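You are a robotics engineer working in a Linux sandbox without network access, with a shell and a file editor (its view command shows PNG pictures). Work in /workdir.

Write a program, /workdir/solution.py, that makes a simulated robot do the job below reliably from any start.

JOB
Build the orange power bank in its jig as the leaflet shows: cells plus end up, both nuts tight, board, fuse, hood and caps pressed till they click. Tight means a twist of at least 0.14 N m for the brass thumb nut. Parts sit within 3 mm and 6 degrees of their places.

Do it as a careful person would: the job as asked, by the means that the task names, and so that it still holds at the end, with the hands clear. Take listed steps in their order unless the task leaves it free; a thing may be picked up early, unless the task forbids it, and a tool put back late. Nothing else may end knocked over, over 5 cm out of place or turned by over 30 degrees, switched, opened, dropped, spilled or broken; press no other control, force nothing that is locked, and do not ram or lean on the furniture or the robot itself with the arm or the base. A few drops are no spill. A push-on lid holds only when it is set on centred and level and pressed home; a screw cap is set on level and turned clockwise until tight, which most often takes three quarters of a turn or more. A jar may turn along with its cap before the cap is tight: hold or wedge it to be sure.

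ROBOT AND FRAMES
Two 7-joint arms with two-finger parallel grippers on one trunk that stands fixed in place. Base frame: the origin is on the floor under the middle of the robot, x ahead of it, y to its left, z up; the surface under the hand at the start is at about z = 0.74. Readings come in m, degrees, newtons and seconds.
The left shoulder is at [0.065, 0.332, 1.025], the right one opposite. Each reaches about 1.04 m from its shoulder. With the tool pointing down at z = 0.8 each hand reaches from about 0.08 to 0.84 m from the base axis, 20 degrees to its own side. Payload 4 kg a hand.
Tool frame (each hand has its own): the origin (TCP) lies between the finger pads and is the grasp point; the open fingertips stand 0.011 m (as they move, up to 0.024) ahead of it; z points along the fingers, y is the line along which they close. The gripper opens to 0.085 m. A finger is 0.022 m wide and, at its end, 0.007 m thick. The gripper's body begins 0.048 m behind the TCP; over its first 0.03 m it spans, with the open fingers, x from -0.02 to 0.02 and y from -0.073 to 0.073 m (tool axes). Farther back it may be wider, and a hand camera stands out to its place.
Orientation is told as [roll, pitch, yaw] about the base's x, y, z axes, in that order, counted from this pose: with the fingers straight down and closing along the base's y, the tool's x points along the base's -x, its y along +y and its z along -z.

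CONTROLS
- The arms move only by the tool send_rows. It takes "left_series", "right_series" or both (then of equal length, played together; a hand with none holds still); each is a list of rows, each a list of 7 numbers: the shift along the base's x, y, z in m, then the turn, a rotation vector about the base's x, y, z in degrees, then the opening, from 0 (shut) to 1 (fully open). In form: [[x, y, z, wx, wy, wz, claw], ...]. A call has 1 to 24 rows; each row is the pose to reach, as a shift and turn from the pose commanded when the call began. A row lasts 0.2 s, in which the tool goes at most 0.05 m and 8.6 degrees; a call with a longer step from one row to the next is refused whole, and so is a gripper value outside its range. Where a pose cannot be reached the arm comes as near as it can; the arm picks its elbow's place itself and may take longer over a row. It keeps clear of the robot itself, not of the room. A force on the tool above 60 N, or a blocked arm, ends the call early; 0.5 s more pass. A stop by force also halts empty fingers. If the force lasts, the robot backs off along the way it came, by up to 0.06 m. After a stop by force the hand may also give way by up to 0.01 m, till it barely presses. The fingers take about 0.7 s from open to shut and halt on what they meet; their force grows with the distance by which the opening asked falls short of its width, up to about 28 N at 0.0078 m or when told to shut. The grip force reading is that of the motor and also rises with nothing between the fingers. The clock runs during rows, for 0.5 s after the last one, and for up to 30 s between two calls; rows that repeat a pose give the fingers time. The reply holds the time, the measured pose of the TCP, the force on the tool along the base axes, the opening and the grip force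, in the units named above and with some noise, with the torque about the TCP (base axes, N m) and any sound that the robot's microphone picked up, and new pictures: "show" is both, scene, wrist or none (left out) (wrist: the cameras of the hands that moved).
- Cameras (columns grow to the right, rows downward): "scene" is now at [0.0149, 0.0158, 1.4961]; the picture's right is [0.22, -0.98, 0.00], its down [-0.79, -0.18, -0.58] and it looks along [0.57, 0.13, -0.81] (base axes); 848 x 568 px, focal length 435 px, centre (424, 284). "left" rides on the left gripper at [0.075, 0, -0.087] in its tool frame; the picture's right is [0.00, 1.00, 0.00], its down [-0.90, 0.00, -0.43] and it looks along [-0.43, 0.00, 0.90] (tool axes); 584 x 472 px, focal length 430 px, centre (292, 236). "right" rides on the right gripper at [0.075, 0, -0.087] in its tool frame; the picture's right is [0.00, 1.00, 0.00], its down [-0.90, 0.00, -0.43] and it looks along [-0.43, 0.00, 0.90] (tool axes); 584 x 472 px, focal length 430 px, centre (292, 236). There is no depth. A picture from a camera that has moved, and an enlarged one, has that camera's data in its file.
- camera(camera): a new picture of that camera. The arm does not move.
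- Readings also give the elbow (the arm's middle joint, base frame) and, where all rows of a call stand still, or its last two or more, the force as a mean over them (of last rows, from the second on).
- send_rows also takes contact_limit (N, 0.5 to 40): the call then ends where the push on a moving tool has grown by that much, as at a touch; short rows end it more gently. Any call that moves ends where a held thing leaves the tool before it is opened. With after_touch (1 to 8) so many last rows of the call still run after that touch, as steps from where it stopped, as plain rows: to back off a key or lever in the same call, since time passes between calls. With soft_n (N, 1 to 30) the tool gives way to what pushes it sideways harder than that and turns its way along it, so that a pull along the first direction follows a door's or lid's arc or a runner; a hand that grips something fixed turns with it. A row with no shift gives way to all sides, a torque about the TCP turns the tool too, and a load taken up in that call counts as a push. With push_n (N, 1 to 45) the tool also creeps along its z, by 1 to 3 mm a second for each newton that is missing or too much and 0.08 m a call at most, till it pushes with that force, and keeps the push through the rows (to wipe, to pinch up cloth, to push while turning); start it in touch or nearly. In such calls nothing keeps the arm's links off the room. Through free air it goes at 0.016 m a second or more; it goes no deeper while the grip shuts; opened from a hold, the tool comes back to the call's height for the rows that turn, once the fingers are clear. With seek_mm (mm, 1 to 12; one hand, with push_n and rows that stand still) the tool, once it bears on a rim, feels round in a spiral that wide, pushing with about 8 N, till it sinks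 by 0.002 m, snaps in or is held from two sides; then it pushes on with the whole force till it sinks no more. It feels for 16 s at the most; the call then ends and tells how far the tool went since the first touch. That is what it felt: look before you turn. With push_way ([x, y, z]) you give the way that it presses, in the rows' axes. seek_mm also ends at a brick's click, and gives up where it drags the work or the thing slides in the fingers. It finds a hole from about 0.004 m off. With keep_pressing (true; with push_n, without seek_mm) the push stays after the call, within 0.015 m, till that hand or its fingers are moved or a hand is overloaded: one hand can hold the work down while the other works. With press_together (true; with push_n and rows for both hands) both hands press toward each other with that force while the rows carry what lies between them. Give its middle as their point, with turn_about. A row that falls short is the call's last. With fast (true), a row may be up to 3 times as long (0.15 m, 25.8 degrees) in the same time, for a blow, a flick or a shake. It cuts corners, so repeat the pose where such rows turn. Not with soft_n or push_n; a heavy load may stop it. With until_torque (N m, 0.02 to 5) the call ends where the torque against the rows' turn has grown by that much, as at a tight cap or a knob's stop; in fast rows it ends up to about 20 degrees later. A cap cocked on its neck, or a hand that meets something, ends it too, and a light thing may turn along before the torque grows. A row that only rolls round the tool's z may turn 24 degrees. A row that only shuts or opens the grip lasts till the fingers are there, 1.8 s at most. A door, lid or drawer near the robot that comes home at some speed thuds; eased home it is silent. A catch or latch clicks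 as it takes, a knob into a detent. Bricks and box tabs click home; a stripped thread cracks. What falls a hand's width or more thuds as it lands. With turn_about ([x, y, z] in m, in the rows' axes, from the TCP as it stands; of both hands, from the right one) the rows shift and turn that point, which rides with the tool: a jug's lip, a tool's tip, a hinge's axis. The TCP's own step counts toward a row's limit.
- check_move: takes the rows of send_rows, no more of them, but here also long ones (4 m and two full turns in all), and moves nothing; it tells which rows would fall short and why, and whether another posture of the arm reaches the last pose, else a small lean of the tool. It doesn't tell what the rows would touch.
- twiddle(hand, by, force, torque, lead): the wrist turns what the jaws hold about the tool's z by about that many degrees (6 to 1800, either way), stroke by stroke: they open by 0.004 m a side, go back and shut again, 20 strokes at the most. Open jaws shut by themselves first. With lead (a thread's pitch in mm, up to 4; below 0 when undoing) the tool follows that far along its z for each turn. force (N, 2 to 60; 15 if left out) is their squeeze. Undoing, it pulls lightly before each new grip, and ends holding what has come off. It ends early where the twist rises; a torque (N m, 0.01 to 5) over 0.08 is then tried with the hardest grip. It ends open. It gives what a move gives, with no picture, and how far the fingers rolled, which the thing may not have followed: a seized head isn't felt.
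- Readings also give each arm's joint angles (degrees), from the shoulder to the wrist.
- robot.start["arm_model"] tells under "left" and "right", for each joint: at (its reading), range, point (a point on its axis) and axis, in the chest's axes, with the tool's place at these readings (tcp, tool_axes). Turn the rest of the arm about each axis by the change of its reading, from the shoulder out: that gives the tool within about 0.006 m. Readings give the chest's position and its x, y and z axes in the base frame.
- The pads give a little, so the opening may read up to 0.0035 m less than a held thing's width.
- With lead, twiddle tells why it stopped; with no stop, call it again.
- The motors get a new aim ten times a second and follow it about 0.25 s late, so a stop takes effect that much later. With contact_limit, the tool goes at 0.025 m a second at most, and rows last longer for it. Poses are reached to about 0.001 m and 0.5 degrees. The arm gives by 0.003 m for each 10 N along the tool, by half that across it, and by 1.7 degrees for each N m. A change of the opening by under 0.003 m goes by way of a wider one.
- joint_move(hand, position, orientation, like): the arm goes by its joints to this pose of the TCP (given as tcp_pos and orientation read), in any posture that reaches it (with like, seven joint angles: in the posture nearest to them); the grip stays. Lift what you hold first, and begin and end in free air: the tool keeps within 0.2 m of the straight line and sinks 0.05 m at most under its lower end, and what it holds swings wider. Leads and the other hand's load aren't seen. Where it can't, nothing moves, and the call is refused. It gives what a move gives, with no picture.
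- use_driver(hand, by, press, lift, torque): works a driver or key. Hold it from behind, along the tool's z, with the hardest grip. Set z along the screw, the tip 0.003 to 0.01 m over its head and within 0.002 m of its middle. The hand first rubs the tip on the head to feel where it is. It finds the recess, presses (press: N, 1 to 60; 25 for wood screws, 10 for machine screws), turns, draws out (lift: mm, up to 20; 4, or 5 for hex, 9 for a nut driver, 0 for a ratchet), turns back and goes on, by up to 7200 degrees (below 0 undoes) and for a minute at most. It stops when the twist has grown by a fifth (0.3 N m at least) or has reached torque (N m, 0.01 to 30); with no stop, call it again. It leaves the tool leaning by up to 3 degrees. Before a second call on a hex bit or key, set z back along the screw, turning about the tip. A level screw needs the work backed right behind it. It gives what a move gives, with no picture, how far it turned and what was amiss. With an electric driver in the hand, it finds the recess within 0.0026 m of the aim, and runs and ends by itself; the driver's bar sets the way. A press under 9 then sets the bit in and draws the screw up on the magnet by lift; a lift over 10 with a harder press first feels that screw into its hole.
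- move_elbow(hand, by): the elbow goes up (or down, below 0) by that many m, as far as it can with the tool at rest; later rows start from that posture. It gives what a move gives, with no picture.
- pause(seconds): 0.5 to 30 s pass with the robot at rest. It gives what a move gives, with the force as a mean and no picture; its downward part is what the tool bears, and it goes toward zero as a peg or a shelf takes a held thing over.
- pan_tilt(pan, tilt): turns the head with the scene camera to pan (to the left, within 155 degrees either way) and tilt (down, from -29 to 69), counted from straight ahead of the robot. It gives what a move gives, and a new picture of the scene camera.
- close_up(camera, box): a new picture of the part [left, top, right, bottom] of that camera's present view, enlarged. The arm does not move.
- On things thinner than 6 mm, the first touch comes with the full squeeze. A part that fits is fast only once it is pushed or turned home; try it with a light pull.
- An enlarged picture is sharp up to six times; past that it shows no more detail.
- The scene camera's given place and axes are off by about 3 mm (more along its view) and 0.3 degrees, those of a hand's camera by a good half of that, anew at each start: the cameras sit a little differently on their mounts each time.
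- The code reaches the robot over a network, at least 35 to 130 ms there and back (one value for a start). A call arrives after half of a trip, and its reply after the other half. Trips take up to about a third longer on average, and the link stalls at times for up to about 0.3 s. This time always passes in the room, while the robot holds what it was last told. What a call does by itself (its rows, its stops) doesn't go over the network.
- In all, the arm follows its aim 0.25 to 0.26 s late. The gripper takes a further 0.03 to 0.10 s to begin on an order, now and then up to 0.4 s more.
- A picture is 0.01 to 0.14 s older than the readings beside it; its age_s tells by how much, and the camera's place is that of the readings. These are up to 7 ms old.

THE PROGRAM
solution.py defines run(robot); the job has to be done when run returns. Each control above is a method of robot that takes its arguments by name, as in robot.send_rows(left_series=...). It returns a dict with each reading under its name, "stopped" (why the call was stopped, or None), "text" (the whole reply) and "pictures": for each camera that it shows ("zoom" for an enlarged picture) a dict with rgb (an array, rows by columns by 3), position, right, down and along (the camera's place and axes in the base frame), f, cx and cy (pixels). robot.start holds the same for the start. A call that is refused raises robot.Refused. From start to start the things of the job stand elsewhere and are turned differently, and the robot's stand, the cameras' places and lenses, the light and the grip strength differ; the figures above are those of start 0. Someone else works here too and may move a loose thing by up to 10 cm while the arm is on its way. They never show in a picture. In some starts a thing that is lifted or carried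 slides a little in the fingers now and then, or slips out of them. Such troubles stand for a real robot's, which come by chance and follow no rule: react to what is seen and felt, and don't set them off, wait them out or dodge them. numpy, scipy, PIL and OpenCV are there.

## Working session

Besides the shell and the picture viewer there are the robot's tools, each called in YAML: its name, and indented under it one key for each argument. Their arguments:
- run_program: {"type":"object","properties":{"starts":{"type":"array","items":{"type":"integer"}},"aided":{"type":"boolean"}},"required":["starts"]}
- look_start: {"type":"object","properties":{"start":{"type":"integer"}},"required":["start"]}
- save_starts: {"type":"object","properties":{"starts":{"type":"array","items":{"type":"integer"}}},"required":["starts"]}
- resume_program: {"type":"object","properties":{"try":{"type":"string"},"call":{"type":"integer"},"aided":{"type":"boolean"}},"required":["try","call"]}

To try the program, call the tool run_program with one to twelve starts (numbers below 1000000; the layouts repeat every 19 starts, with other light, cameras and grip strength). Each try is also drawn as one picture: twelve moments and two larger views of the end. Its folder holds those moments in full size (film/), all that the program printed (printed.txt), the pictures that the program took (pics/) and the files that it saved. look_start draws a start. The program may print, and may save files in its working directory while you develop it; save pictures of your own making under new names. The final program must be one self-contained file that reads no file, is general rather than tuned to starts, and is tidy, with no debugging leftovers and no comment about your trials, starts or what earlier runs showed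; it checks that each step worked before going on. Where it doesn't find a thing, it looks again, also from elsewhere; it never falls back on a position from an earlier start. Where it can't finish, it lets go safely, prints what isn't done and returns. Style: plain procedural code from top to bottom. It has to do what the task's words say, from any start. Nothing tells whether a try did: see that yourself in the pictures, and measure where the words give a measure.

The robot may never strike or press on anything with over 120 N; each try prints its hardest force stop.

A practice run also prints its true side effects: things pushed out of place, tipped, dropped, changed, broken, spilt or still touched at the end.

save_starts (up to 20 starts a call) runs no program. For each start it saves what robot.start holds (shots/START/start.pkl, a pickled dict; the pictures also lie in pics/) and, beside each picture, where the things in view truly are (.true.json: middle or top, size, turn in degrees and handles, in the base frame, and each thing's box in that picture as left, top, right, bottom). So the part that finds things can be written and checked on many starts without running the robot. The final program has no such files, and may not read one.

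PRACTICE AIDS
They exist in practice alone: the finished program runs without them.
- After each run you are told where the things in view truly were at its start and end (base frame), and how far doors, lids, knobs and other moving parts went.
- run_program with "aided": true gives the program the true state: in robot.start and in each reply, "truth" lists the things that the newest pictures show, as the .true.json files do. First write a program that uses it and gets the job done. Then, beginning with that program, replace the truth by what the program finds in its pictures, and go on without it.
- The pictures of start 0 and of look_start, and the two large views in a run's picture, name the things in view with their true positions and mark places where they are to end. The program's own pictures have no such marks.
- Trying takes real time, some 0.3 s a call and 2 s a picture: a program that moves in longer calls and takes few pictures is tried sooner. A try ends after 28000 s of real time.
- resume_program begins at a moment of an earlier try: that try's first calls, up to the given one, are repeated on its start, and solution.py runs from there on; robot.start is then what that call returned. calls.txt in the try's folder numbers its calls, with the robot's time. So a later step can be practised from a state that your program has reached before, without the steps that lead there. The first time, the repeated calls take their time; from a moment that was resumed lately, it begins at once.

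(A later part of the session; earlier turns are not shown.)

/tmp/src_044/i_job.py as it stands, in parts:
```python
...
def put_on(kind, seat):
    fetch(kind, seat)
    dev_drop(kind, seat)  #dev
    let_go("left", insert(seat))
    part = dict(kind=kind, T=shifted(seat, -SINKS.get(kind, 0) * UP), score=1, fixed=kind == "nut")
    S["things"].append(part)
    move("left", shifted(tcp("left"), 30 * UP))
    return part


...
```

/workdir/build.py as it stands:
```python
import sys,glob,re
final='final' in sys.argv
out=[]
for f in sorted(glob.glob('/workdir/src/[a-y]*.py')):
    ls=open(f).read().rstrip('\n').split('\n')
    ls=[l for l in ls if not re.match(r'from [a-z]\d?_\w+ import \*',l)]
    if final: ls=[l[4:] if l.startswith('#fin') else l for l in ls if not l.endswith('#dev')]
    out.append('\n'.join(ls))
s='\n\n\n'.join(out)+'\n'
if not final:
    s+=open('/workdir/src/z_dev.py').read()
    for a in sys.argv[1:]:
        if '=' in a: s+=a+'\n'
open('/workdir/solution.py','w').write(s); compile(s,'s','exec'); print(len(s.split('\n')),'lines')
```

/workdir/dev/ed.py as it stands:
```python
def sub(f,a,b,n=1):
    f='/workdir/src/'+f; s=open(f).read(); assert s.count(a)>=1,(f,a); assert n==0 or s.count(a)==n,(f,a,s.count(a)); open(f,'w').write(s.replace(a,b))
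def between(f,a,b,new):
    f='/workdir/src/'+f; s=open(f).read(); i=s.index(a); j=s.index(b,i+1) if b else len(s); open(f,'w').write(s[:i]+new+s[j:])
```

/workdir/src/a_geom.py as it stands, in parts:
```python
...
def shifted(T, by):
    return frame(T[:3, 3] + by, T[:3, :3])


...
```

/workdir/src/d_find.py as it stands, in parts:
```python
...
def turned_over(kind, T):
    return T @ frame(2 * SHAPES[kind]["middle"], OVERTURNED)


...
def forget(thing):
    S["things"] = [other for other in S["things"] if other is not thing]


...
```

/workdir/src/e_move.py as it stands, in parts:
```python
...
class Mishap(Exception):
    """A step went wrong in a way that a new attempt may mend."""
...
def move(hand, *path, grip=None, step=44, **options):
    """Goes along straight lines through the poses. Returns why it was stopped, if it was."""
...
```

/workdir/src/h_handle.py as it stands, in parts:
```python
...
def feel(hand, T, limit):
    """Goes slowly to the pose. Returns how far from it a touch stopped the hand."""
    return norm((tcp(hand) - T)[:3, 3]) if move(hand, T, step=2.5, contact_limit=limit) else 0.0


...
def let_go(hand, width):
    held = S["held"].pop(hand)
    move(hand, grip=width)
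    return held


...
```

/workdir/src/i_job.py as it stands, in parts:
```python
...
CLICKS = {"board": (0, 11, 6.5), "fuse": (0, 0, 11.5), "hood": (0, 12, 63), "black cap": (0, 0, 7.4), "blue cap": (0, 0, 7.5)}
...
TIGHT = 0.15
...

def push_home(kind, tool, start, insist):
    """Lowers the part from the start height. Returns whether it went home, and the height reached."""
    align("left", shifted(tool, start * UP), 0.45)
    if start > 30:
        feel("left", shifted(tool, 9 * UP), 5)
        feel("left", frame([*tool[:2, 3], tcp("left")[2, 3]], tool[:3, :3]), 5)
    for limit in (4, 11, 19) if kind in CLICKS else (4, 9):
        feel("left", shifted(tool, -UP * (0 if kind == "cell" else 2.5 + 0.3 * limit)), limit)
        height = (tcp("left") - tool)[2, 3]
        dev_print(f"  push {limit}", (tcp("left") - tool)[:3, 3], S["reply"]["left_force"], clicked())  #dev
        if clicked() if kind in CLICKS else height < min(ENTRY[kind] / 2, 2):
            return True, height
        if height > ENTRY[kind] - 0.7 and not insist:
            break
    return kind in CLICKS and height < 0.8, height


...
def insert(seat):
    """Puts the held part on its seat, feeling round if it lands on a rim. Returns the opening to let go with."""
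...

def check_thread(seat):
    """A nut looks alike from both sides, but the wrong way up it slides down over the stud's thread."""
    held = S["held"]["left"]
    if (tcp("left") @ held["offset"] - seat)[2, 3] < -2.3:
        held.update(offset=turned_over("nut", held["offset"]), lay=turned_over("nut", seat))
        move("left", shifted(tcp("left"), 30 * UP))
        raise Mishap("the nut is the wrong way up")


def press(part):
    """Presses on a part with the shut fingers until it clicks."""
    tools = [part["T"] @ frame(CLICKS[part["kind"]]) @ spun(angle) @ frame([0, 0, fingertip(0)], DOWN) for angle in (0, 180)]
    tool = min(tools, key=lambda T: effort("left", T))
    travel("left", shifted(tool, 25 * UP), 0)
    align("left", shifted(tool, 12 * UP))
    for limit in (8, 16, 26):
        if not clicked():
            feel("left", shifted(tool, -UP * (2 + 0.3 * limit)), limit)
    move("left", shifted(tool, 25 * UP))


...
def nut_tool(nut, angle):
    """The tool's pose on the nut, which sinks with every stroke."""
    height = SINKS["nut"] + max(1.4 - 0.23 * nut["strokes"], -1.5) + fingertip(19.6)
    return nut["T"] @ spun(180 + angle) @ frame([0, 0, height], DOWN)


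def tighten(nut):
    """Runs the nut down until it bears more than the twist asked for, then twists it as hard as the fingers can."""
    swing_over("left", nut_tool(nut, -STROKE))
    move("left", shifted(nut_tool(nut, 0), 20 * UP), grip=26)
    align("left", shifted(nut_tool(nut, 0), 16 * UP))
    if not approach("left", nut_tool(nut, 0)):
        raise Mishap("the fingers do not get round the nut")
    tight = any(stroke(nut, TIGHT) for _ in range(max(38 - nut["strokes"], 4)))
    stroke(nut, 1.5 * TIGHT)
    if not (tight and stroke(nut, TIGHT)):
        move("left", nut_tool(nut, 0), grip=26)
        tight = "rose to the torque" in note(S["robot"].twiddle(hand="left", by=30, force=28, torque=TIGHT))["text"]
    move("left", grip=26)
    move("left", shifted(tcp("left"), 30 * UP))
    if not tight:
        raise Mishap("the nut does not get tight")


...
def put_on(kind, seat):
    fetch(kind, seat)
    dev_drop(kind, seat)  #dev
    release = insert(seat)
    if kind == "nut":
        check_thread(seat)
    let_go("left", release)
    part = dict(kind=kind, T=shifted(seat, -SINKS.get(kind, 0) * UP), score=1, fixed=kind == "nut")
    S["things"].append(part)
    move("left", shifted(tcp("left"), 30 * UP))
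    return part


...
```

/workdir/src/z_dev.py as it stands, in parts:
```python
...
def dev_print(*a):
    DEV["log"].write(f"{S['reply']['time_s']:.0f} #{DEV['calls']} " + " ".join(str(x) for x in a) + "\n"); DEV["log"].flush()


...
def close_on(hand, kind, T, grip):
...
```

```bash
cd /workdir; cat dev/ed.py; sed -n 120,180p src/z_dev.py; grep -n "turned_over" -A4 src/*.py | grep -v i_job | head -30; cat src/g_survey.py | sed -n 60,159p
```

```text
def sub(f,a,b,n=1):
    f='/workdir/src/'+f; s=open(f).read(); assert s.count(a)>=1,(f,a); assert n==0 or s.count(a)==n,(f,a,s.count(a)); open(f,'w').write(s.replace(a,b))
def between(f,a,b,new):
    f='/workdir/src/'+f; s=open(f).read(); i=s.index(a); j=s.index(b,i+1) if b else len(s); open(f,'w').write(s[:i]+new+s[j:])
    if not DROPS or key in DEV.setdefault("dropped", set()): return
    DEV["dropped"].add(key)
    if rng.random() > DROPS.get(kind, 0): return
    A = aloft("left", tcp("left"), rng.uniform(20, 70))
    way = (seat - A)[:3, 3] * (1, 1, 0)
    B = shifted(A, way * rng.uniform(0, 0.8))
    if DRILL:
        B = aloft("left", frame(B[:3, 3], turn(rng.uniform(-35, 35, 3) * (1, 1, 0)) @ B[:3, :3]), 15)
        if strain("left", B) == np.inf: B = frame(B[:3, 3], A[:3, :3])
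    travel("left", B) if DRILL else move("left", A, B)
    held = S["held"].pop("left")
    move("left", shifted(B, 25 * unit(way)), grip=held["width"] + 8, step=9)
    S["places to check"].append(tcp("left")[:3, 3])
    DEV["troubles"] = DEV.get("troubles", 0) - 1
    raise Mishap(f"SCRIPTED drop of the {kind}")


DRILL = None
DRAG = False
TAKE = False
real_close_on = close_on


def close_on(hand, kind, T, grip):
    if not (TAKE and hand == "left" and "right" in S["held"]):
        return real_close_on(hand, kind, T, grip)
    def report(what):
        dev_print("  take", what, (inv(T) @ tcp(hand) - grip["tool"])[:3, 3], f"open {opening('left'):.1f} {opening('right'):.1f}", S["reply"]["left_grasp_force"], np.array(S["reply"]["left_force"]) @ T[:3, :3], np.array(S["reply"]["right_force"]) @ T[:3, :3])
    report("there"); move(hand, grip=0); report("shut"); note(S["robot"].pause(seconds=0.5)); report("later")
    X = apply(T, [0, 0, 3]); dev_show("take", kind, tcp("right") @ S["held"]["right"]["offset"], [look(h, X, 50) for h in OTHER], "")
    move(hand, grip=grip["opening"])
    return False


def drill_part(kind, place):
    seat = S["bench"] @ frame(place)
    if TAKE:
        for t in loose(kind):
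            if inspect(t) and tilt(t["T"]) < 45: t["fixed"] = True
    if DRAG:
        if kind == "cell" and not DEV.get("laid"):
            DEV["laid"] = 1; fetch(kind, seat); dev_drop(kind, seat)
        t = locate(kind); X = middle_of(t); drag_clear(t); t = locate(kind)
        dev_print("!! moved", kind, (middle_of(t) - X) @ S["bench"][:3, :3]); return
    fetch(kind, seat)
    dev_drop(kind, seat)
    show_to_right_hand()
    put_down("left")
    S["things"][-1]["fixed"] = True
    dev_print("!! recovered", kind)


FLIP = False
real_locate = locate


def locate(kind):
    thing = real_locate(kind)
    if FLIP and kind == "nut" and DEV.get("flipped", 0) <= sum(t["kind"] == "nut" and t["fixed"] for t in S["things"]):
        DEV["flipped"] = DEV.get("flipped", 0) + 1; thing["T"] = turned_over(kind, thing["T"]); dev_print("!! SCRIPTED flip")
    return thing
src/d_find.py:129:def turned_over(kind, T):
src/d_find.py-130-    return T @ frame(2 * SHAPES[kind]["middle"], OVERTURNED)
src/d_find.py-131-
src/d_find.py-132-
src/d_find.py-133-def all_ways(kind, X, rests=None):
--
src/g_survey.py:101:    ends = sorted([T, turned_over("cell", T)], key=tilt)
src/g_survey.py-102-    for P, reverse in (ends, ends[::-1]):
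src/g_survey.py-103-        X = apply(P, [0, 0, 64.5])
src/g_survey.py-104-        pic = look_at("left", X, 220, 45, thing=thing, facing=P[:3, 2])
src/g_survey.py-105-        dev_show("pole", "cell", P, [pic], shows_plus(P, pic))  #dev
--
src/g_survey.py:134:        T = turned_over(kind, T)
src/g_survey.py-135-    thing.update(T=levelled(kind, T, pics), pics=pics)
src/g_survey.py-136-    if kind == "cell":
src/g_survey.py-137-        thing["T"] = plus_end_on_top(thing)
src/g_survey.py-138-    return True
--
--
src/z_dev.py:179:        DEV["flipped"] = DEV.get("flipped", 0) + 1; thing["T"] = turned_over(kind, thing["T"]); dev_print("!! SCRIPTED flip")
src/z_dev.py-180-    return thing
def look_around(X):
    x, y, _ = apply(inv(S["bench"]), X)
    X, pics = apply(S["bench"], [np.clip(x, -260, 320), np.clip(y, -220, 150), 0]), []
    for _ in range(3):
        pics.append(look_at("left", X, 320, earlier=pics))
    take_stock(pics)
    dev_stock(pics)  #dev


def colour_centre(thing, X, pics):
    """Where the lines of sight cross that go through the patches of the thing's colour nearest to X."""
    A, b = 0.001 * np.eye(3), 0.001 * X
    for pic in pics:
        mask = coloured(pic, thing["kind"], thing["T"]) & ~pic["covered"]
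        _, _, stats, centres = cv2.connectedComponentsWithStats(np.uint8(mask))
        areas = stats[1:, cv2.CC_STAT_AREA] * (norm(X - pic["T"][:3, 3]) / pic["f"]) ** 2
        centres = centres[1:][areas > max(50, SHAPES[thing["kind"]]["size"] ** 2 / 30)]
        if len(centres):
            uv = centres[norm(centres - project(pic, X)).argmin()]
            ray = pic["T"][:3, :3] @ unit(np.r_[uv - pic["centre"], pic["f"]])
            across = np.eye(3) - np.outer(ray, ray)
            A, b = A + across, b + across @ pic["T"][:3, 3]
    return np.linalg.solve(A, b)


def look_all_round(thing, T, pics):
    """Finds the pose of a large part that has tumbled or been moved. Returns it with its score and the pictures."""
    kind, X = thing["kind"], middle_of(thing)
    X, pics = X + np.clip(colour_centre(thing, X, pics) - X, -60, 60) * (1, 1, 0), []
    for azimuth in (0, 90, 180, 270):
        side = turn((heading(T[:, 0]) + azimuth) * UP) @ turn([0, 38, 0]) @ UP
        pics.append(look_at("left", X, 290, SHAPES[kind]["size"] + 70, pics, thing, facing=side))
    guesses = variants(kind, T) + all_ways(kind, colour_centre(thing, X, pics))
    return *settle(kind, guesses, pics, 8 if kind == "cell" else 14, [20] * 6), pics


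def plus_end_on_top(thing):
    """A cell's pose, turned end for end if its plus pole is at the other end."""
    T, heights = thing["T"], relief(thing)
    if tilt(T) < 20 and all(shows_plus(T, pic) for pic in thing["pics"]):
        return T
    ends = sorted([T, turned_over("cell", T)], key=tilt)
    for P, reverse in (ends, ends[::-1]):
        X = apply(P, [0, 0, 64.5])
        pic = look_at("left", X, 220, 45, thing=thing, facing=P[:3, 2])
        dev_show("pole", "cell", P, [pic], shows_plus(P, pic))  #dev
        if angle_between(pic["T"][:3, 3] - X, P[:3, 2]) < 66 and not sight_blocked(heights, X, pic["T"][:3, 3]):
            return P if shows_plus(P, pic) else reverse
    return T


def inspect(thing):
    """Measures a thing's pose from close by. Forgets the thing if it isn't there."""
    kind, X, pics = thing["kind"], middle_of(thing), []
    size = SHAPES[kind]["size"]
    for _ in range(3 if kind == "black cap" else 2):
        pics.append(look_at("left", X, 230 + size / 4, size + 40, pics, thing))
    guesses = variants(kind, thing["T"])
    if kind in SMALL and 2 < norm(shift := colour_centre(thing, X, pics) - X) < 20:
        guesses += variants(kind, shifted(thing["T"], shift))
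    spread = ((8, 8, 8, 3, 3, 20) if kind in ("cell", "nut") else
              (8, 8, 8, 20, 20, 20) if kind in SMALL else (10, 10, 5, 6, 6, 20))
    T, score = settle(kind, guesses, pics, 4 if kind in SMALL + ROUND else 8, spread)
    dev_show("inspect", kind, T, pics, f"{score:.2f}")  #dev
    if score < SURE.get(kind, 0) or kind in ("hood", "plate", "board") and tilt(T) > 25:
        T, score, pics = look_all_round(thing, T, pics)
        dev_show("allround", kind, T, pics, f"{score:.2f}")  #dev
    others = [middle_of(other) for other in S["things"] if other["kind"] == kind and other is not thing]
    if score < (0.36 if kind == "nut" else 0.27) or any(norm(apply(T, SHAPES[kind]["middle"]) - Y) < 9 for Y in others):
        forget(thing)
        S["mistaken"].append((kind, thing["T"][:3, 3]))
        S["places to check"].append(X)
        return False
    if kind == "nut" and tilt(thing["T"]) - tilt(T) > 135:  # The pictures can't tell which way up it lies.
        T = turned_over(kind, T)
    thing.update(T=levelled(kind, T, pics), pics=pics)
    if kind == "cell":
        thing["T"] = plus_end_on_top(thing)
    return True


def lies_on(other, thing):
    corners, p = SHAPES[thing["kind"]]["corners"], apply(inv(thing["T"]), middle_of(other))
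    inside = (p > corners.min(0) - (2, 2, 0)).all() and (p < corners.max(0) + (2, 2, 20)).all()
    return inside and middle_of(other)[2] > apply(thing["T"], [*p[:2], 2])[2] and other is not thing


def locate(kind):
    """A loose part of this kind, measured from close by. One that lies on the jig comes first."""
    sweeps = S["sweeps"]
    for _ in range(8):
        while S["places to check"]:
            look_around(S["places to check"].pop())
        if not loose(kind) and S["sweeps"] < sweeps + 2:
            sweep()
        parts = sorted(loose(kind), key=lambda t: (not lies_on(t, S["things"][0]), t.get("tries", 0), -t["score"]))
        if parts and inspect(parts[0]):
            return parts[0]
    raise Mishap(f"no {kind} was found")
```

```bash
cd /workdir/dev; cat > /tmp/e90.py <<'E'
from ed import *
between('i_job.py','def check_thread(seat):','def press(part):','')
sub('i_job.py','''    if kind == "nut":
        check_thread(seat)
    let_go("left", release)
''','''    let_go("left", release)
''')
sub('i_job.py','''    release = insert(seat)
    let_go("left", release)
''','''    let_go("left", insert(seat))
''')
sub('i_job.py','''def tighten(nut):''','''def pull_off(nut):
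    """A nut looks alike from both sides, but the wrong way up it takes no thread, and a light pull brings it off."""
    tool, T = nut_tool(nut, 0), turned_over("nut", nut["T"])
    move("left", tool, grip=26)
    if close_on("left", "nut", T, dict(tool=inv(T) @ tool, width=19.6, opening=26)):
        if not feel("left", shifted(tool, 12 * UP), 2):
            forget(nut)
            move("left", shifted(tool, 35 * UP))
            raise Mishap("the nut is the wrong way up")
        dev_print("  pull", (tcp("left") - tool)[:3, 3], S["reply"]["left_force"])  #dev
        let_go("left", 26)


def tighten(nut):''')
sub('i_job.py','''torque=TIGHT))["text"]
''','''torque=TIGHT))["text"]
    if not tight:
        pull_off(nut)
''')
E
PYTHONPATH=. python /tmp/e90.py; cd ..; python build.py MAX_TIME=3300 MAX_TROUBLES=12 FLIP=True 'STEPS[:]=STEPS[8:13]'; grep -n "def forget" -A3 src/*.py
```

```text
1907 lines
src/d_find.py:209:def forget(thing):
src/d_find.py-210-    S["things"] = [other for other in S["things"] if other is not thing]
src/d_find.py-211-
src/d_find.py-212-
```

run_program:
  starts: [112,105,108,114]

```text
start 112: the program ran to its end; ended at 1821 s after 1134 calls; force stops 0; side effects: none; picture: runs/056_start112/film.png
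truly, at the start (base frame, m): teal cell middle [0.686, 0.39, 0.775], turned -130.0 degrees; teal cell middle [0.686, 0.35, 0.775], turned -93.0 degrees; teal cell middle [0.686, 0.31, 0.775], turned -56.0 degrees; teal cell middle [0.686, 0.27, 0.775], turned -19.0 degrees; teal cell middle [0.644, 0.39, 0.775], turned 18.0 degrees; teal cell middle [0.644, 0.35, 0.775], turned 55.0 degrees; teal cell middle [0.644, 0.31, 0.775], turned 92.0 degrees; teal cell middle [0.644, 0.27, 0.775], turned 129.0 degrees; white cell spacer middle [0.39, 0.083, 0.746], turned -65.0 degrees; red contact plate middle [0.377, 0.338, 0.748], turned -149.0 degrees; brass thumb nut middle [0.634, 0.106, 0.745], turned -150.0 degrees; brass thumb nut middle [0.691, 0.174, 0.745], turned 112.0 degrees; blue control board middle [0.559, 0.392, 0.755], turned -96.0 degrees; yellow fuse middle [0.493, 0.025, 0.743], turned 166.0 degrees; orange hood middle [0.648, -0.083, 0.771], turned -92.0 degrees; blue button cap middle [0.54, 0.04, 0.746], turned -171.0 degrees
truly, at the end (base frame, m): teal cell middle [0.686, 0.39, 0.775], turned -130.0 degrees; teal cell middle [0.686, 0.35, 0.775], turned -93.0 degrees; teal cell middle [0.686, 0.31, 0.775], turned -56.0 degrees; teal cell middle [0.686, 0.27, 0.775], turned -19.0 degrees; teal cell middle [0.644, 0.39, 0.775], turned 18.0 degrees; teal cell middle [0.644, 0.35, 0.775], turned 55.0 degrees; teal cell middle [0.644, 0.31, 0.775], turned 92.0 degrees; teal cell middle [0.644, 0.27, 0.775], turned 129.0 degrees; white cell spacer middle [0.54, 0.155, 0.807], turned -89.0 degrees; red contact plate middle [0.541, 0.154, 0.821], turned -90.0 degrees; brass thumb nut middle [0.549, 0.098, 0.82], turned 162.0 degrees; brass thumb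 nut middle [0.549, 0.212, 0.82], turned 17.0 degrees; blue control board middle [0.559, 0.392, 0.755], turned -96.0 degrees; yellow fuse middle [0.493, 0.025, 0.743], turned 166.0 degrees; orange hood middle [0.648, -0.083, 0.771], turned -92.0 degrees; blue button cap middle [0.54, 0.04, 0.746], turned -171.0 degrees
[594s] Trouble: the nut is the wrong way up.
[1155s] Trouble: the nut is the wrong way up.
[1208s] Trouble: the nut slipped out of the right hand.
[1511s] Trouble: the nut is the wrong way up.
[1559s] Trouble: the nut slipped out of the right hand.
[1821s] The power bank is built.

start 105: the program ran to its end; ended at 2082 s after 1335 calls; force stops 0; side effects: none; picture: runs/056_start105/film.png
truly, at the start (base frame, m): teal cell middle [0.686, 0.39, 0.775], turned -130.0 degrees; teal cell middle [0.686, 0.35, 0.775], turned -93.0 degrees; teal cell middle [0.686, 0.31, 0.775], turned -56.0 degrees; teal cell middle [0.686, 0.27, 0.775], turned -19.0 degrees; teal cell middle [0.569, 0.434, 0.772], turned 110.0 degrees; teal cell middle [0.644, 0.35, 0.775], turned 55.0 degrees; teal cell middle [0.644, 0.31, 0.775], turned 92.0 degrees; teal cell middle [0.644, 0.27, 0.775], turned 129.0 degrees; white cell spacer middle [0.409, 0.085, 0.746], turned -55.0 degrees; red contact plate middle [0.411, 0.313, 0.748], turned 99.0 degrees; brass thumb nut middle [0.718, 0.22, 0.745], turned 29.0 degrees; brass thumb nut middle [0.742, -0.106, 0.745], turned -157.0 degrees; blue control board middle [0.572, 0.325, 0.757], turned -89.0 degrees; yellow fuse middle [0.63, 0.178, 0.743], turned 33.0 degrees; orange hood middle [0.694, 0.032, 0.771], turned -123.0 degrees; blue button cap middle [0.497, 0.019, 0.746], turned 154.0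 degrees
truly, at the end (base frame, m): teal cell middle [0.686, 0.39, 0.775], turned -130.0 degrees; teal cell middle [0.686, 0.35, 0.775], turned -93.0 degrees; teal cell middle [0.686, 0.31, 0.775], turned -56.0 degrees; teal cell middle [0.686, 0.27, 0.775], turned -19.0 degrees; teal cell middle [0.569, 0.434, 0.772], turned 110.0 degrees; teal cell middle [0.644, 0.35, 0.775], turned 55.0 degrees; teal cell middle [0.644, 0.31, 0.775], turned 92.0 degrees; teal cell middle [0.644, 0.27, 0.775], turned 129.0 degrees; white cell spacer middle [0.529, 0.177, 0.817], turned 79.0 degrees; red contact plate middle [0.529, 0.177, 0.831], turned 79.0 degrees; brass thumb nut middle [0.51, 0.123, 0.83], turned -63.0 degrees; brass thumb nut middle [0.531, 0.235, 0.835], turned -32.0 degrees; blue control board middle [0.572, 0.325, 0.757], turned -89.0 degrees; orange hood middle [0.694, 0.032, 0.771], turned -123.0 degrees; black dust cap middle [0.539, 0.037, 0.746], turned -99.0 degrees; black dust cap middle [0.461, -0.066, 0.746], turned 4.0 degrees
[218s] Trouble: the fingers did not get hold of the plate.
[715s] Trouble: the nut is the wrong way up.
[1290s] Trouble: the nut is the wrong way up.
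[1425s] Trouble: the nut slipped out of the left hand.
[1572s] Trouble: no nut was found.
[1675s] Trouble: no nut was found.
[1775s] Trouble: no nut was found.
[1874s] Trouble: no nut was found.
[1971s] Trouble: no nut was found.
[2076s] Trouble: no nut was found.
[2082s] Not done: nut, nut.

start 108: the program ran to its end; ended at 1763 s after 1041 calls; force stops 0; side effects: none; picture: runs/056_start108/film.png
truly, at the start (base frame, m): teal cell middle [0.686, 0.39, 0.775], turned -130.0 degrees; teal cell middle [0.686, 0.35, 0.775], turned -93.0 degrees; teal cell middle [0.686, 0.31, 0.775], turned -56.0 degrees; teal cell middle [0.686, 0.27, 0.775], turned -19.0 degrees; teal cell middle [0.644, 0.39, 0.775], turned 18.0 degrees; teal cell middle [0.644, 0.35, 0.775], turned 55.0 degrees; teal cell middle [0.644, 0.31, 0.775], turned 92.0 degrees; teal cell middle [0.644, 0.27, 0.775], turned 129.0 degrees; white cell spacer middle [0.505, -0.045, 0.746], turned -76.0 degrees; red contact plate middle [0.388, 0.199, 0.748], turned 77.0 degrees; brass thumb nut middle [0.632, 0.229, 0.745], turned -113.0 degrees; blue control board middle [0.582, 0.389, 0.755], turned -94.0 degrees; yellow fuse middle [0.509, -0.007, 0.751], turned -7.0 degrees; orange hood middle [0.684, 0.095, 0.771], turned -12.0 degrees; blue button cap middle [0.654, 0.189, 0.746], turned 75.0 degrees; black dust cap middle [0.463, 0.091, 0.746], turned -76.0 degrees
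truly, at the end (base frame, m): teal cell middle [0.686, 0.39, 0.775], turned -130.0 degrees; teal cell middle [0.686, 0.35, 0.775], turned -93.0 degrees; teal cell middle [0.686, 0.31, 0.775], turned -56.0 degrees; teal cell middle [0.686, 0.27, 0.775], turned -19.0 degrees; teal cell middle [0.644, 0.39, 0.775], turned 18.0 degrees; teal cell middle [0.644, 0.35, 0.775], turned 55.0 degrees; teal cell middle [0.644, 0.31, 0.775], turned 92.0 degrees; teal cell middle [0.644, 0.27, 0.775], turned 129.0 degrees; white cell spacer middle [0.54, 0.156, 0.807], turned -90.0 degrees; red contact plate middle [0.541, 0.155, 0.821], turned -90.0 degrees; brass thumb nut middle [0.549, 0.098, 0.82], turned 80.0 degrees; brass thumb nut middle [0.549, 0.212, 0.82], turned -71.0 degrees; blue control board middle [0.582, 0.389, 0.755], turned -94.0 degrees; yellow fuse middle [0.422, 0.038, 0.743], turned -8.0 degrees; orange hood middle [0.684, 0.095, 0.771], turned -12.0 degrees; blue button cap middle [0.654, 0.189, 0.746], turned 75.0 degrees
[334s] Trouble: the plate slipped out of the left hand.
[820s] Trouble: the nut is the wrong way up.
[1456s] Trouble: the nut is the wrong way up.
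[1763s] The power bank is built.

start 114: the program ran to its end; ended at 1208 s after 757 calls; force stops 0; side effects: none; picture: runs/056_start114/film.png
truly, at the start (base frame, m): teal cell middle [0.686, 0.39, 0.775], turned -130.0 degrees; teal cell middle [0.686, 0.35, 0.775], turned -93.0 degrees; teal cell middle [0.686, 0.31, 0.775], turned -56.0 degrees; teal cell middle [0.686, 0.27, 0.775], turned -19.0 degrees; teal cell middle [0.63, 0.439, 0.772], turned 158.0 degrees; teal cell middle [0.644, 0.35, 0.775], turned 55.0 degrees; teal cell middle [0.644, 0.31, 0.775], turned 92.0 degrees; teal cell middle [0.644, 0.27, 0.775], turned 129.0 degrees; white cell spacer middle [0.451, -0.019, 0.746], turned -84.0 degrees; red contact plate middle [0.399, 0.218, 0.748], turned -175.0 degrees; brass thumb nut middle [0.738, 0.125, 0.745], turned 82.0 degrees; brass thumb nut middle [0.642, -0.118, 0.745], turned -170.0 degrees; blue control board middle [0.564, 0.338, 0.757], turned -79.0 degrees; yellow fuse middle [0.477, -0.097, 0.743], turned -20.0 degrees; orange hood middle [0.682, -0.002, 0.771], turned -86.0 degrees; blue button cap middle [0.654, 0.141, 0.746], turned -62.0 degrees
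truly, at the end (base frame, m): teal cell middle [0.686, 0.39, 0.775], turned -130.0 degrees; teal cell middle [0.686, 0.35, 0.775], turned -93.0 degrees; teal cell middle [0.686, 0.31, 0.775], turned -56.0 degrees; teal cell middle [0.686, 0.27, 0.775], turned -19.0 degrees; teal cell middle [0.63, 0.439, 0.772], turned 158.0 degrees; teal cell middle [0.644, 0.35, 0.775], turned 55.0 degrees; teal cell middle [0.644, 0.31, 0.775], turned 92.0 degrees; teal cell middle [0.644, 0.27, 0.775], turned 129.0 degrees; white cell spacer middle [0.54, 0.156, 0.807], turned -90.0 degrees; red contact plate middle [0.541, 0.154, 0.821], turned -90.0 degrees; brass thumb nut middle [0.549, 0.098, 0.82], turned -86.0 degrees; brass thumb nut middle [0.549, 0.212, 0.82], turned -177.0 degrees; blue control board middle [0.564, 0.338, 0.757], turned -79.0 degrees; yellow fuse middle [0.477, -0.097, 0.743], turned -20.0 degrees; orange hood middle [0.682, -0.002, 0.771], turned -86.0 degrees; black dust cap middle [0.539, 0.002, 0.746], turned -174.0 degrees
[227s] Trouble: the plate slipped out of the left hand.
[335s] Trouble: the nut slipped out of the right hand.
[916s] Trouble: the nut is the wrong way up.
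[1208s] The power bank is built.
```

```bash
cd /workdir; awk '$1>=900 && $1<=1440' runs/056_start105/log.txt | grep -av "hardest press\|stock" | cut -c1-175 | tail -48
```

```text
926 #555   stroke 18 0.15 48 [0.05, 0.14, -0.05] [-2.0, 0.0, 2.5] 22.0 19.8 None
957 #573   stroke 24 0.15 48 [0.0, 0.09, 0.01] [-0.9, -1.1, 0.2] 22.1 20.1 None
962 #576   stroke 25 0.15 49 [0.0, -0.01, -0.02] [-1.2, 0.0, -0.3] 21.9 19.7 stopped in row 5 (left hand): the torque grew by the amount asked; the commanded pose is now the m
968 #579   stroke 26 0.22499999999999998 48 [0.02, -0.01, 0.07] [0.6, -0.6, 0.3] 21.9 19.7 None
972 #582   stroke 27 0.15 108 [0.01, 0.03, 0.01] [0.3, -0.5, 0.4] 21.7 20.0 stopped in row 3 (left hand): the torque grew by the amount asked; the commanded pose is now the me
979 #588   seated v24 nut 0.69 [-0.4  0.3 -0.4] [ 1.5 -0.4 -0.3] [-57.3   8.6  79.2] yaw -0.3 tilt 1.5
979 #588 ==== step 3 nut cpu 24
992 #598   inspect v25 nut 0.59 [262.3 201.8   4.6] yaw 90.4 tilt 0.2
992 #598 !! SCRIPTED flip
992 #598 plan nut direct inf handover 11.0
992 #598 pick right nut cost 4.1 lean 10 open 30
1011 #605   hover v26 nut 0.68 [262.  201.9   5. ] yaw 90.1 tilt 180.0
1018 #612   got [-0.2  0.  -0.9] 20.0
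1038 #621   held v27 nut 0.64 [ 0.4 -0.  -0.7][-0.1  3.   0. ] [ 200.2 -100.1  240.6] yaw -100.0 tilt 85.4
1062 #635   held v28 nut 0.40 [0.7 0.1 0.1][-0.   1.4  0. ] [ 57.    7.6 109.1] yaw 119.9 tilt 1.8
1068 #641   push 4 [ 0.  -0.4 -3.8] [0.4, -1.1, -0.5] False
1085 #653   stroke 0 0.15 48 [0.01, -0.02, 0.02] [0.0, -0.1, -0.6] 21.9 19.6 None
1115 #671   stroke 6 0.15 48 [0.01, 0.05, -0.02] [0.3, 0.3, 0.4] 21.5 19.6 None
1145 #689   stroke 12 0.15 48 [-0.01, -0.03, -0.04] [-0.9, -0.5, -0.9] 21.9 19.8 None
1176 #707   stroke 18 0.15 48 [-0.03, 0.01, 0.0] [0.5, 0.4, 0.9] 21.7 20.0 None
1206 #725   stroke 24 0.15 48 [-0.03, 0.02, 0.0] [-1.1, -0.3, -0.2] 21.7 19.8 None
1237 #743   stroke 30 0.15 48 [0.01, -0.01, 0.01] [-0.3, 0.8, 2.0] 21.4 19.9 None
1267 #761   stroke 36 0.15 48 [0.0, 0.02, 0.0] [-0.7, 0.3, 0.1] 22.3 19.6 None
1278 #767   stroke 38 0.22499999999999998 48 [-0.04, 0.0, -0.01] [0.3, 0.5, -0.2] 21.8 20.1 None
1285 #769   > fingers rolled: 30.0 | strokes: 1
1290 #773 !! Trouble: the nut is the wrong way up.
1290 #773 ==== step 3 nut cpu 27
1314 #788   inspect v29 nut 0.59 [ 123.5 -110.3    5.1] yaw 89.4 tilt 0.2
1314 #788 plan nut direct inf handover 8.0
1314 #788 pick right nut cost 1.8 lean 0 open 30
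1329 #794   hover v30 nut 0.71 [ 123.6 -110.3    5. ] yaw 89.5 tilt 180.0
1336 #801   got [ 0.2 -0.4 -0.1] 20.0
1355 #810   held v31 nut 0.57 [ 0.1 -0.  -0.6][ 0.1  1.8 -0. ] [ 200.3 -100.9  239.8] yaw -87.5 tilt 91.2
1387 #831   held v32 nut 0.42 [ 1.4 -0.   0.2][0.  3.4 0. ] [ 57.2   8.2 107.6] yaw 45.0 tilt 3.4
1391 #834   push 4 [ 0.2 -1.   1.7] [-0.1, -0.5, -0.4] False
1392 #835   push 9 [ 0.1 -1.1  1.4] [0.0, 0.1, 0.2] False
1416 #845   held v33 nut 0.20 [0.6 0.  0.3][-0.1  0.6  0. ] [ 83.  -89.8 225.1] yaw -135.2 tilt 3.8
1425 #847   > stopped in row 5 (left hand): the held thing left the tool; the commanded pose is now the measured one
1425 #847 !! Trouble: the nut slipped out of the left hand.
1425 #847 ==== step 3 nut cpu 31
```

```bash
cd /workdir; cat > solution.py <<'E'
import numpy as np
def run(robot):
    r = robot.start
    z0 = r["left_tcp_pos"][2]
    def go(z, **kw):
        nonlocal r
        dz = z - r["left_tcp_pos"][2]; n = int(abs(dz) / 0.0025) + 1
        r = robot.send_rows(left_series=[[0, 0, dz * (i + 1) / n, 0, 0, 0, 0] for i in range(n)], **kw)
    for by in (0.0025, 0.005):
        for limit in (0.7, 1.0, 1.3, 1.6, 2.0, 2.5):
            go(z0 + by, contact_limit=limit)
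            print(by, limit, round(1000 * (r["left_tcp_pos"][2] - z0), 1), r["left_force"], bool(r["stopped"]))
            if limit == 2.5: print(robot.pause(seconds=2)["left_force"])
            go(z0)
    print(robot.pause(seconds=2)["left_force"])
E
```

```text
(no output)
```

resume_program:
  try: "054_start112"
  call: 832

```text
start 112: the program ran to its end; ended at 1184 s after 27 calls; force stops 0; side effects: bank nut2 is still touched; picture: runs/057_start112/film.png
truly, at the start (base frame, m): teal cell middle [0.686, 0.39, 0.775], turned -130.0 degrees; teal cell middle [0.686, 0.35, 0.775], turned -93.0 degrees; teal cell middle [0.686, 0.31, 0.775], turned -56.0 degrees; teal cell middle [0.686, 0.27, 0.775], turned -19.0 degrees; teal cell middle [0.644, 0.39, 0.775], turned 18.0 degrees; teal cell middle [0.644, 0.35, 0.775], turned 55.0 degrees; teal cell middle [0.644, 0.31, 0.775], turned 92.0 degrees; teal cell middle [0.644, 0.27, 0.775], turned 129.0 degrees; white cell spacer middle [0.39, 0.083, 0.746], turned -65.0 degrees; red contact plate middle [0.377, 0.338, 0.748], turned -149.0 degrees; brass thumb nut middle [0.634, 0.106, 0.745], turned -150.0 degrees; brass thumb nut middle [0.691, 0.174, 0.745], turned 112.0 degrees; blue control board middle [0.559, 0.392, 0.755], turned -96.0 degrees; yellow fuse middle [0.493, 0.025, 0.743], turned 166.0 degrees; orange hood middle [0.648, -0.083, 0.771], turned -92.0 degrees; blue button cap middle [0.54, 0.04, 0.746], turned -171.0 degrees
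truly, at the end (base frame, m): white cell spacer middle [0.54, 0.154, 0.807], turned -90.0 degrees; red contact plate middle [0.54, 0.154, 0.821], turned -90.0 degrees; brass thumb nut middle [0.549, 0.212, 0.82], turned -173.0 degrees; brass thumb nut middle [0.549, 0.097, 0.827], turned -34.0 degrees; blue control board middle [0.559, 0.392, 0.755], turned -96.0 degrees; yellow fuse middle [0.493, 0.025, 0.743], turned 166.0 degrees; orange hood middle [0.648, -0.083, 0.771], turned -92.0 degrees; blue button cap middle [0.54, 0.04, 0.746], turned -171.0 degrees; black dust cap middle [0.428, -0.047, 0.746], turned -24.0 degrees; black dust cap middle [0.534, -0.009, 0.746], turned 174.0 degrees; black cell case middle [0.54, 0.155, 0.783], turned -90.0 degrees; red press pad middle [0.54, -0.203, 0.744], turned 0.0 degrees; power bank leaflet middle [0.879, 0.137, 0.873], turned -89.0 degrees; cream corner block middle [0.653, -0.198, 0.751], turned -86.0 degrees; cream corner block middle [0.713, -0.198, 0.751], turned -81.0 degrees; cream corner block middle [0.653, -0.256, 0.751], turned -96.0 degrees
0.0025 0.7 2.9 [0.2, 0.3, -0.5] False
0.0025 1.0 2.6 [0.2, 0.0, 0.3] False
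0.0025 1.3 3.0 [0.1, -0.2, -0.4] False
0.0025 1.6 2.0 [0.9, -0.4, 0.2] False
0.0025 2.0 1.2 [-0.1, 0.1, 0.3] False
0.0025 2.5 3.0 [-0.1, -0.2, -0.3] False
[0.2, 0.0, -0.8]
0.005 0.7 6.4 [-0.5, -0.3, 0.8] False
0.005 1.0 4.8 [-0.6, 1.0, 0.3] False
0.005 1.3 4.4 [-0.5, -1.0, -0.4] False
0.005 1.6 4.5 [0.0, 0.1, 0.3] False
0.005 2.0 4.9 [0.5, -0.2, -0.1] False
0.005 2.5 3.6 [1.6, -0.2, 0.1] False
[-0.3, 0.3, -0.2]
[-0.1, -0.5, -0.6]
```

resume_program:
  try: "054_start112"
  call: 596

```text
start 112: the program ran to its end; ended at 832 s after 27 calls; force stops 0; side effects: bank nut1 is still touched; picture: runs/058_start112/film.png
truly, at the start (base frame, m): teal cell middle [0.686, 0.39, 0.775], turned -130.0 degrees; teal cell middle [0.686, 0.35, 0.775], turned -93.0 degrees; teal cell middle [0.686, 0.31, 0.775], turned -56.0 degrees; teal cell middle [0.686, 0.27, 0.775], turned -19.0 degrees; teal cell middle [0.644, 0.39, 0.775], turned 18.0 degrees; teal cell middle [0.644, 0.35, 0.775], turned 55.0 degrees; teal cell middle [0.644, 0.31, 0.775], turned 92.0 degrees; teal cell middle [0.644, 0.27, 0.775], turned 129.0 degrees; white cell spacer middle [0.39, 0.083, 0.746], turned -65.0 degrees; red contact plate middle [0.377, 0.338, 0.748], turned -149.0 degrees; brass thumb nut middle [0.634, 0.106, 0.745], turned -150.0 degrees; brass thumb nut middle [0.691, 0.174, 0.745], turned 112.0 degrees; blue control board middle [0.559, 0.392, 0.755], turned -96.0 degrees; yellow fuse middle [0.493, 0.025, 0.743], turned 166.0 degrees; orange hood middle [0.648, -0.083, 0.771], turned -92.0 degrees; blue button cap middle [0.54, 0.04, 0.746], turned -171.0 degrees
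truly, at the end (base frame, m): teal cell middle [0.552, 0.166, 0.78], turned -170.0 degrees; teal cell middle [0.552, 0.191, 0.78], turned -71.0 degrees; teal cell middle [0.528, 0.19, 0.78], turned -94.0 degrees; teal cell middle [0.552, 0.118, 0.78], turned -39.0 degrees; teal cell middle [0.528, 0.142, 0.78], turned 17.0 degrees; teal cell middle [0.552, 0.142, 0.78], turned 38.0 degrees; teal cell middle [0.528, 0.166, 0.78], turned 80.0 degrees; teal cell middle [0.528, 0.118, 0.78], turned 95.0 degrees; white cell spacer middle [0.54, 0.154, 0.807], turned -90.0 degrees; red contact plate middle [0.54, 0.154, 0.821], turned -90.0 degrees; brass thumb nut middle [0.726, 0.207, 0.745], turned 134.0 degrees; blue control board middle [0.559, 0.392, 0.755], turned -96.0 degrees; yellow fuse middle [0.493, 0.025, 0.743], turned 166.0 degrees; orange hood middle [0.648, -0.083, 0.771], turned -92.0 degrees; blue button cap middle [0.54, 0.04, 0.746], turned -171.0 degrees; black dust cap middle [0.428, -0.047, 0.746], turned -24.0 degrees
0.0025 0.7 0.0 [-0.4, 0.6, 0.3] True
0.0025 1.0 0.0 [-0.1, 0.5, -0.8] True
0.0025 1.3 0.0 [-0.4, 1.0, -1.1] True
0.0025 1.6 0.0 [0.4, 0.2, -0.3] True
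0.0025 2.0 0.0 [0.4, -0.4, -0.6] True
0.0025 2.5 0.0 [-0.3, 0.4, -0.9] True
[-0.1, 0.2, -0.2]
0.005 0.7 0.0 [0.2, -0.4, 0.1] True
0.005 1.0 0.0 [-0.5, -0.3, 0.7] True
0.005 1.3 0.0 [0.8, 0.2, -0.8] True
0.005 1.6 0.0 [-0.5, -0.2, -0.4] True
0.005 2.0 0.0 [0.1, 1.9, -0.4] True
0.005 2.5 0.0 [0.8, 0.0, 0.4] True
[0.4, 0.2, 0.8]
[0.6, 0.5, -0.6]
```

```bash
cd /workdir/dev; cat > /tmp/e91.py <<'E'
from ed import *
sub('i_job.py','''def push_home(kind''','''def has_caught():
    """Tries with a light pull whether the held nut has caught the stud's thread."""
    return feel("left", shifted(tcp("left"), 4 * UP), 1.2) > 0


def push_home(kind''')
sub('i_job.py','''    return kind in CLICKS and height < 0.8, height
''','''    return has_caught() if kind == "nut" else kind in CLICKS and height < 0.8, height
''')
between('i_job.py','''        if not feel("left", shifted(tool, 12 * UP), 2):''','''        let_go("left", 26)''','''        if not has_caught():
            forget(nut)
            move("left", shifted(tool, 35 * UP))
            raise Mishap("the nut is the wrong way up")
''')
E
PYTHONPATH=. python /tmp/e91.py; cd ..; python build.py MAX_TIME=4500 MAX_TROUBLES=25; sed -n '/^def pull_off/,/^def sits_right/p' src/i_job.py
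```

```text
1909 lines
def pull_off(nut):
    """A nut looks alike from both sides, but the wrong way up it takes no thread, and a light pull brings it off."""
    tool, T = nut_tool(nut, 0), turned_over("nut", nut["T"])
    move("left", tool, grip=26)
    if close_on("left", "nut", T, dict(tool=inv(T) @ tool, width=19.6, opening=26)):
        if not has_caught():
            forget(nut)
            move("left", shifted(tool, 35 * UP))
            raise Mishap("the nut is the wrong way up")
        let_go("left", 26)


def tighten(nut):
    """Runs the nut down until it bears more than the twist asked for, then twists it as hard as the fingers can."""
    swing_over("left", nut_tool(nut, -STROKE))
    move("left", shifted(nut_tool(nut, 0), 20 * UP), grip=26)
    align("left", shifted(nut_tool(nut, 0), 16 * UP))
    if not approach("left", nut_tool(nut, 0)):
        raise Mishap("the fingers do not get round the nut")
    tight = any(stroke(nut, TIGHT) for _ in range(max(38 - nut["strokes"], 4)))
    stroke(nut, 1.5 * TIGHT)
    if not (tight and stroke(nut, TIGHT)):
        move("left", nut_tool(nut, 0), grip=26)
        tight = "rose to the torque" in note(S["robot"].twiddle(hand="left", by=30, force=28, torque=TIGHT))["text"]
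    if not tight:
        pull_off(nut)
    move("left", grip=26)
    move("left", shifted(tcp("left"), 30 * UP))
    if not tight:
        raise Mishap("the nut does not get tight")


def sits_right(kind, P):
```

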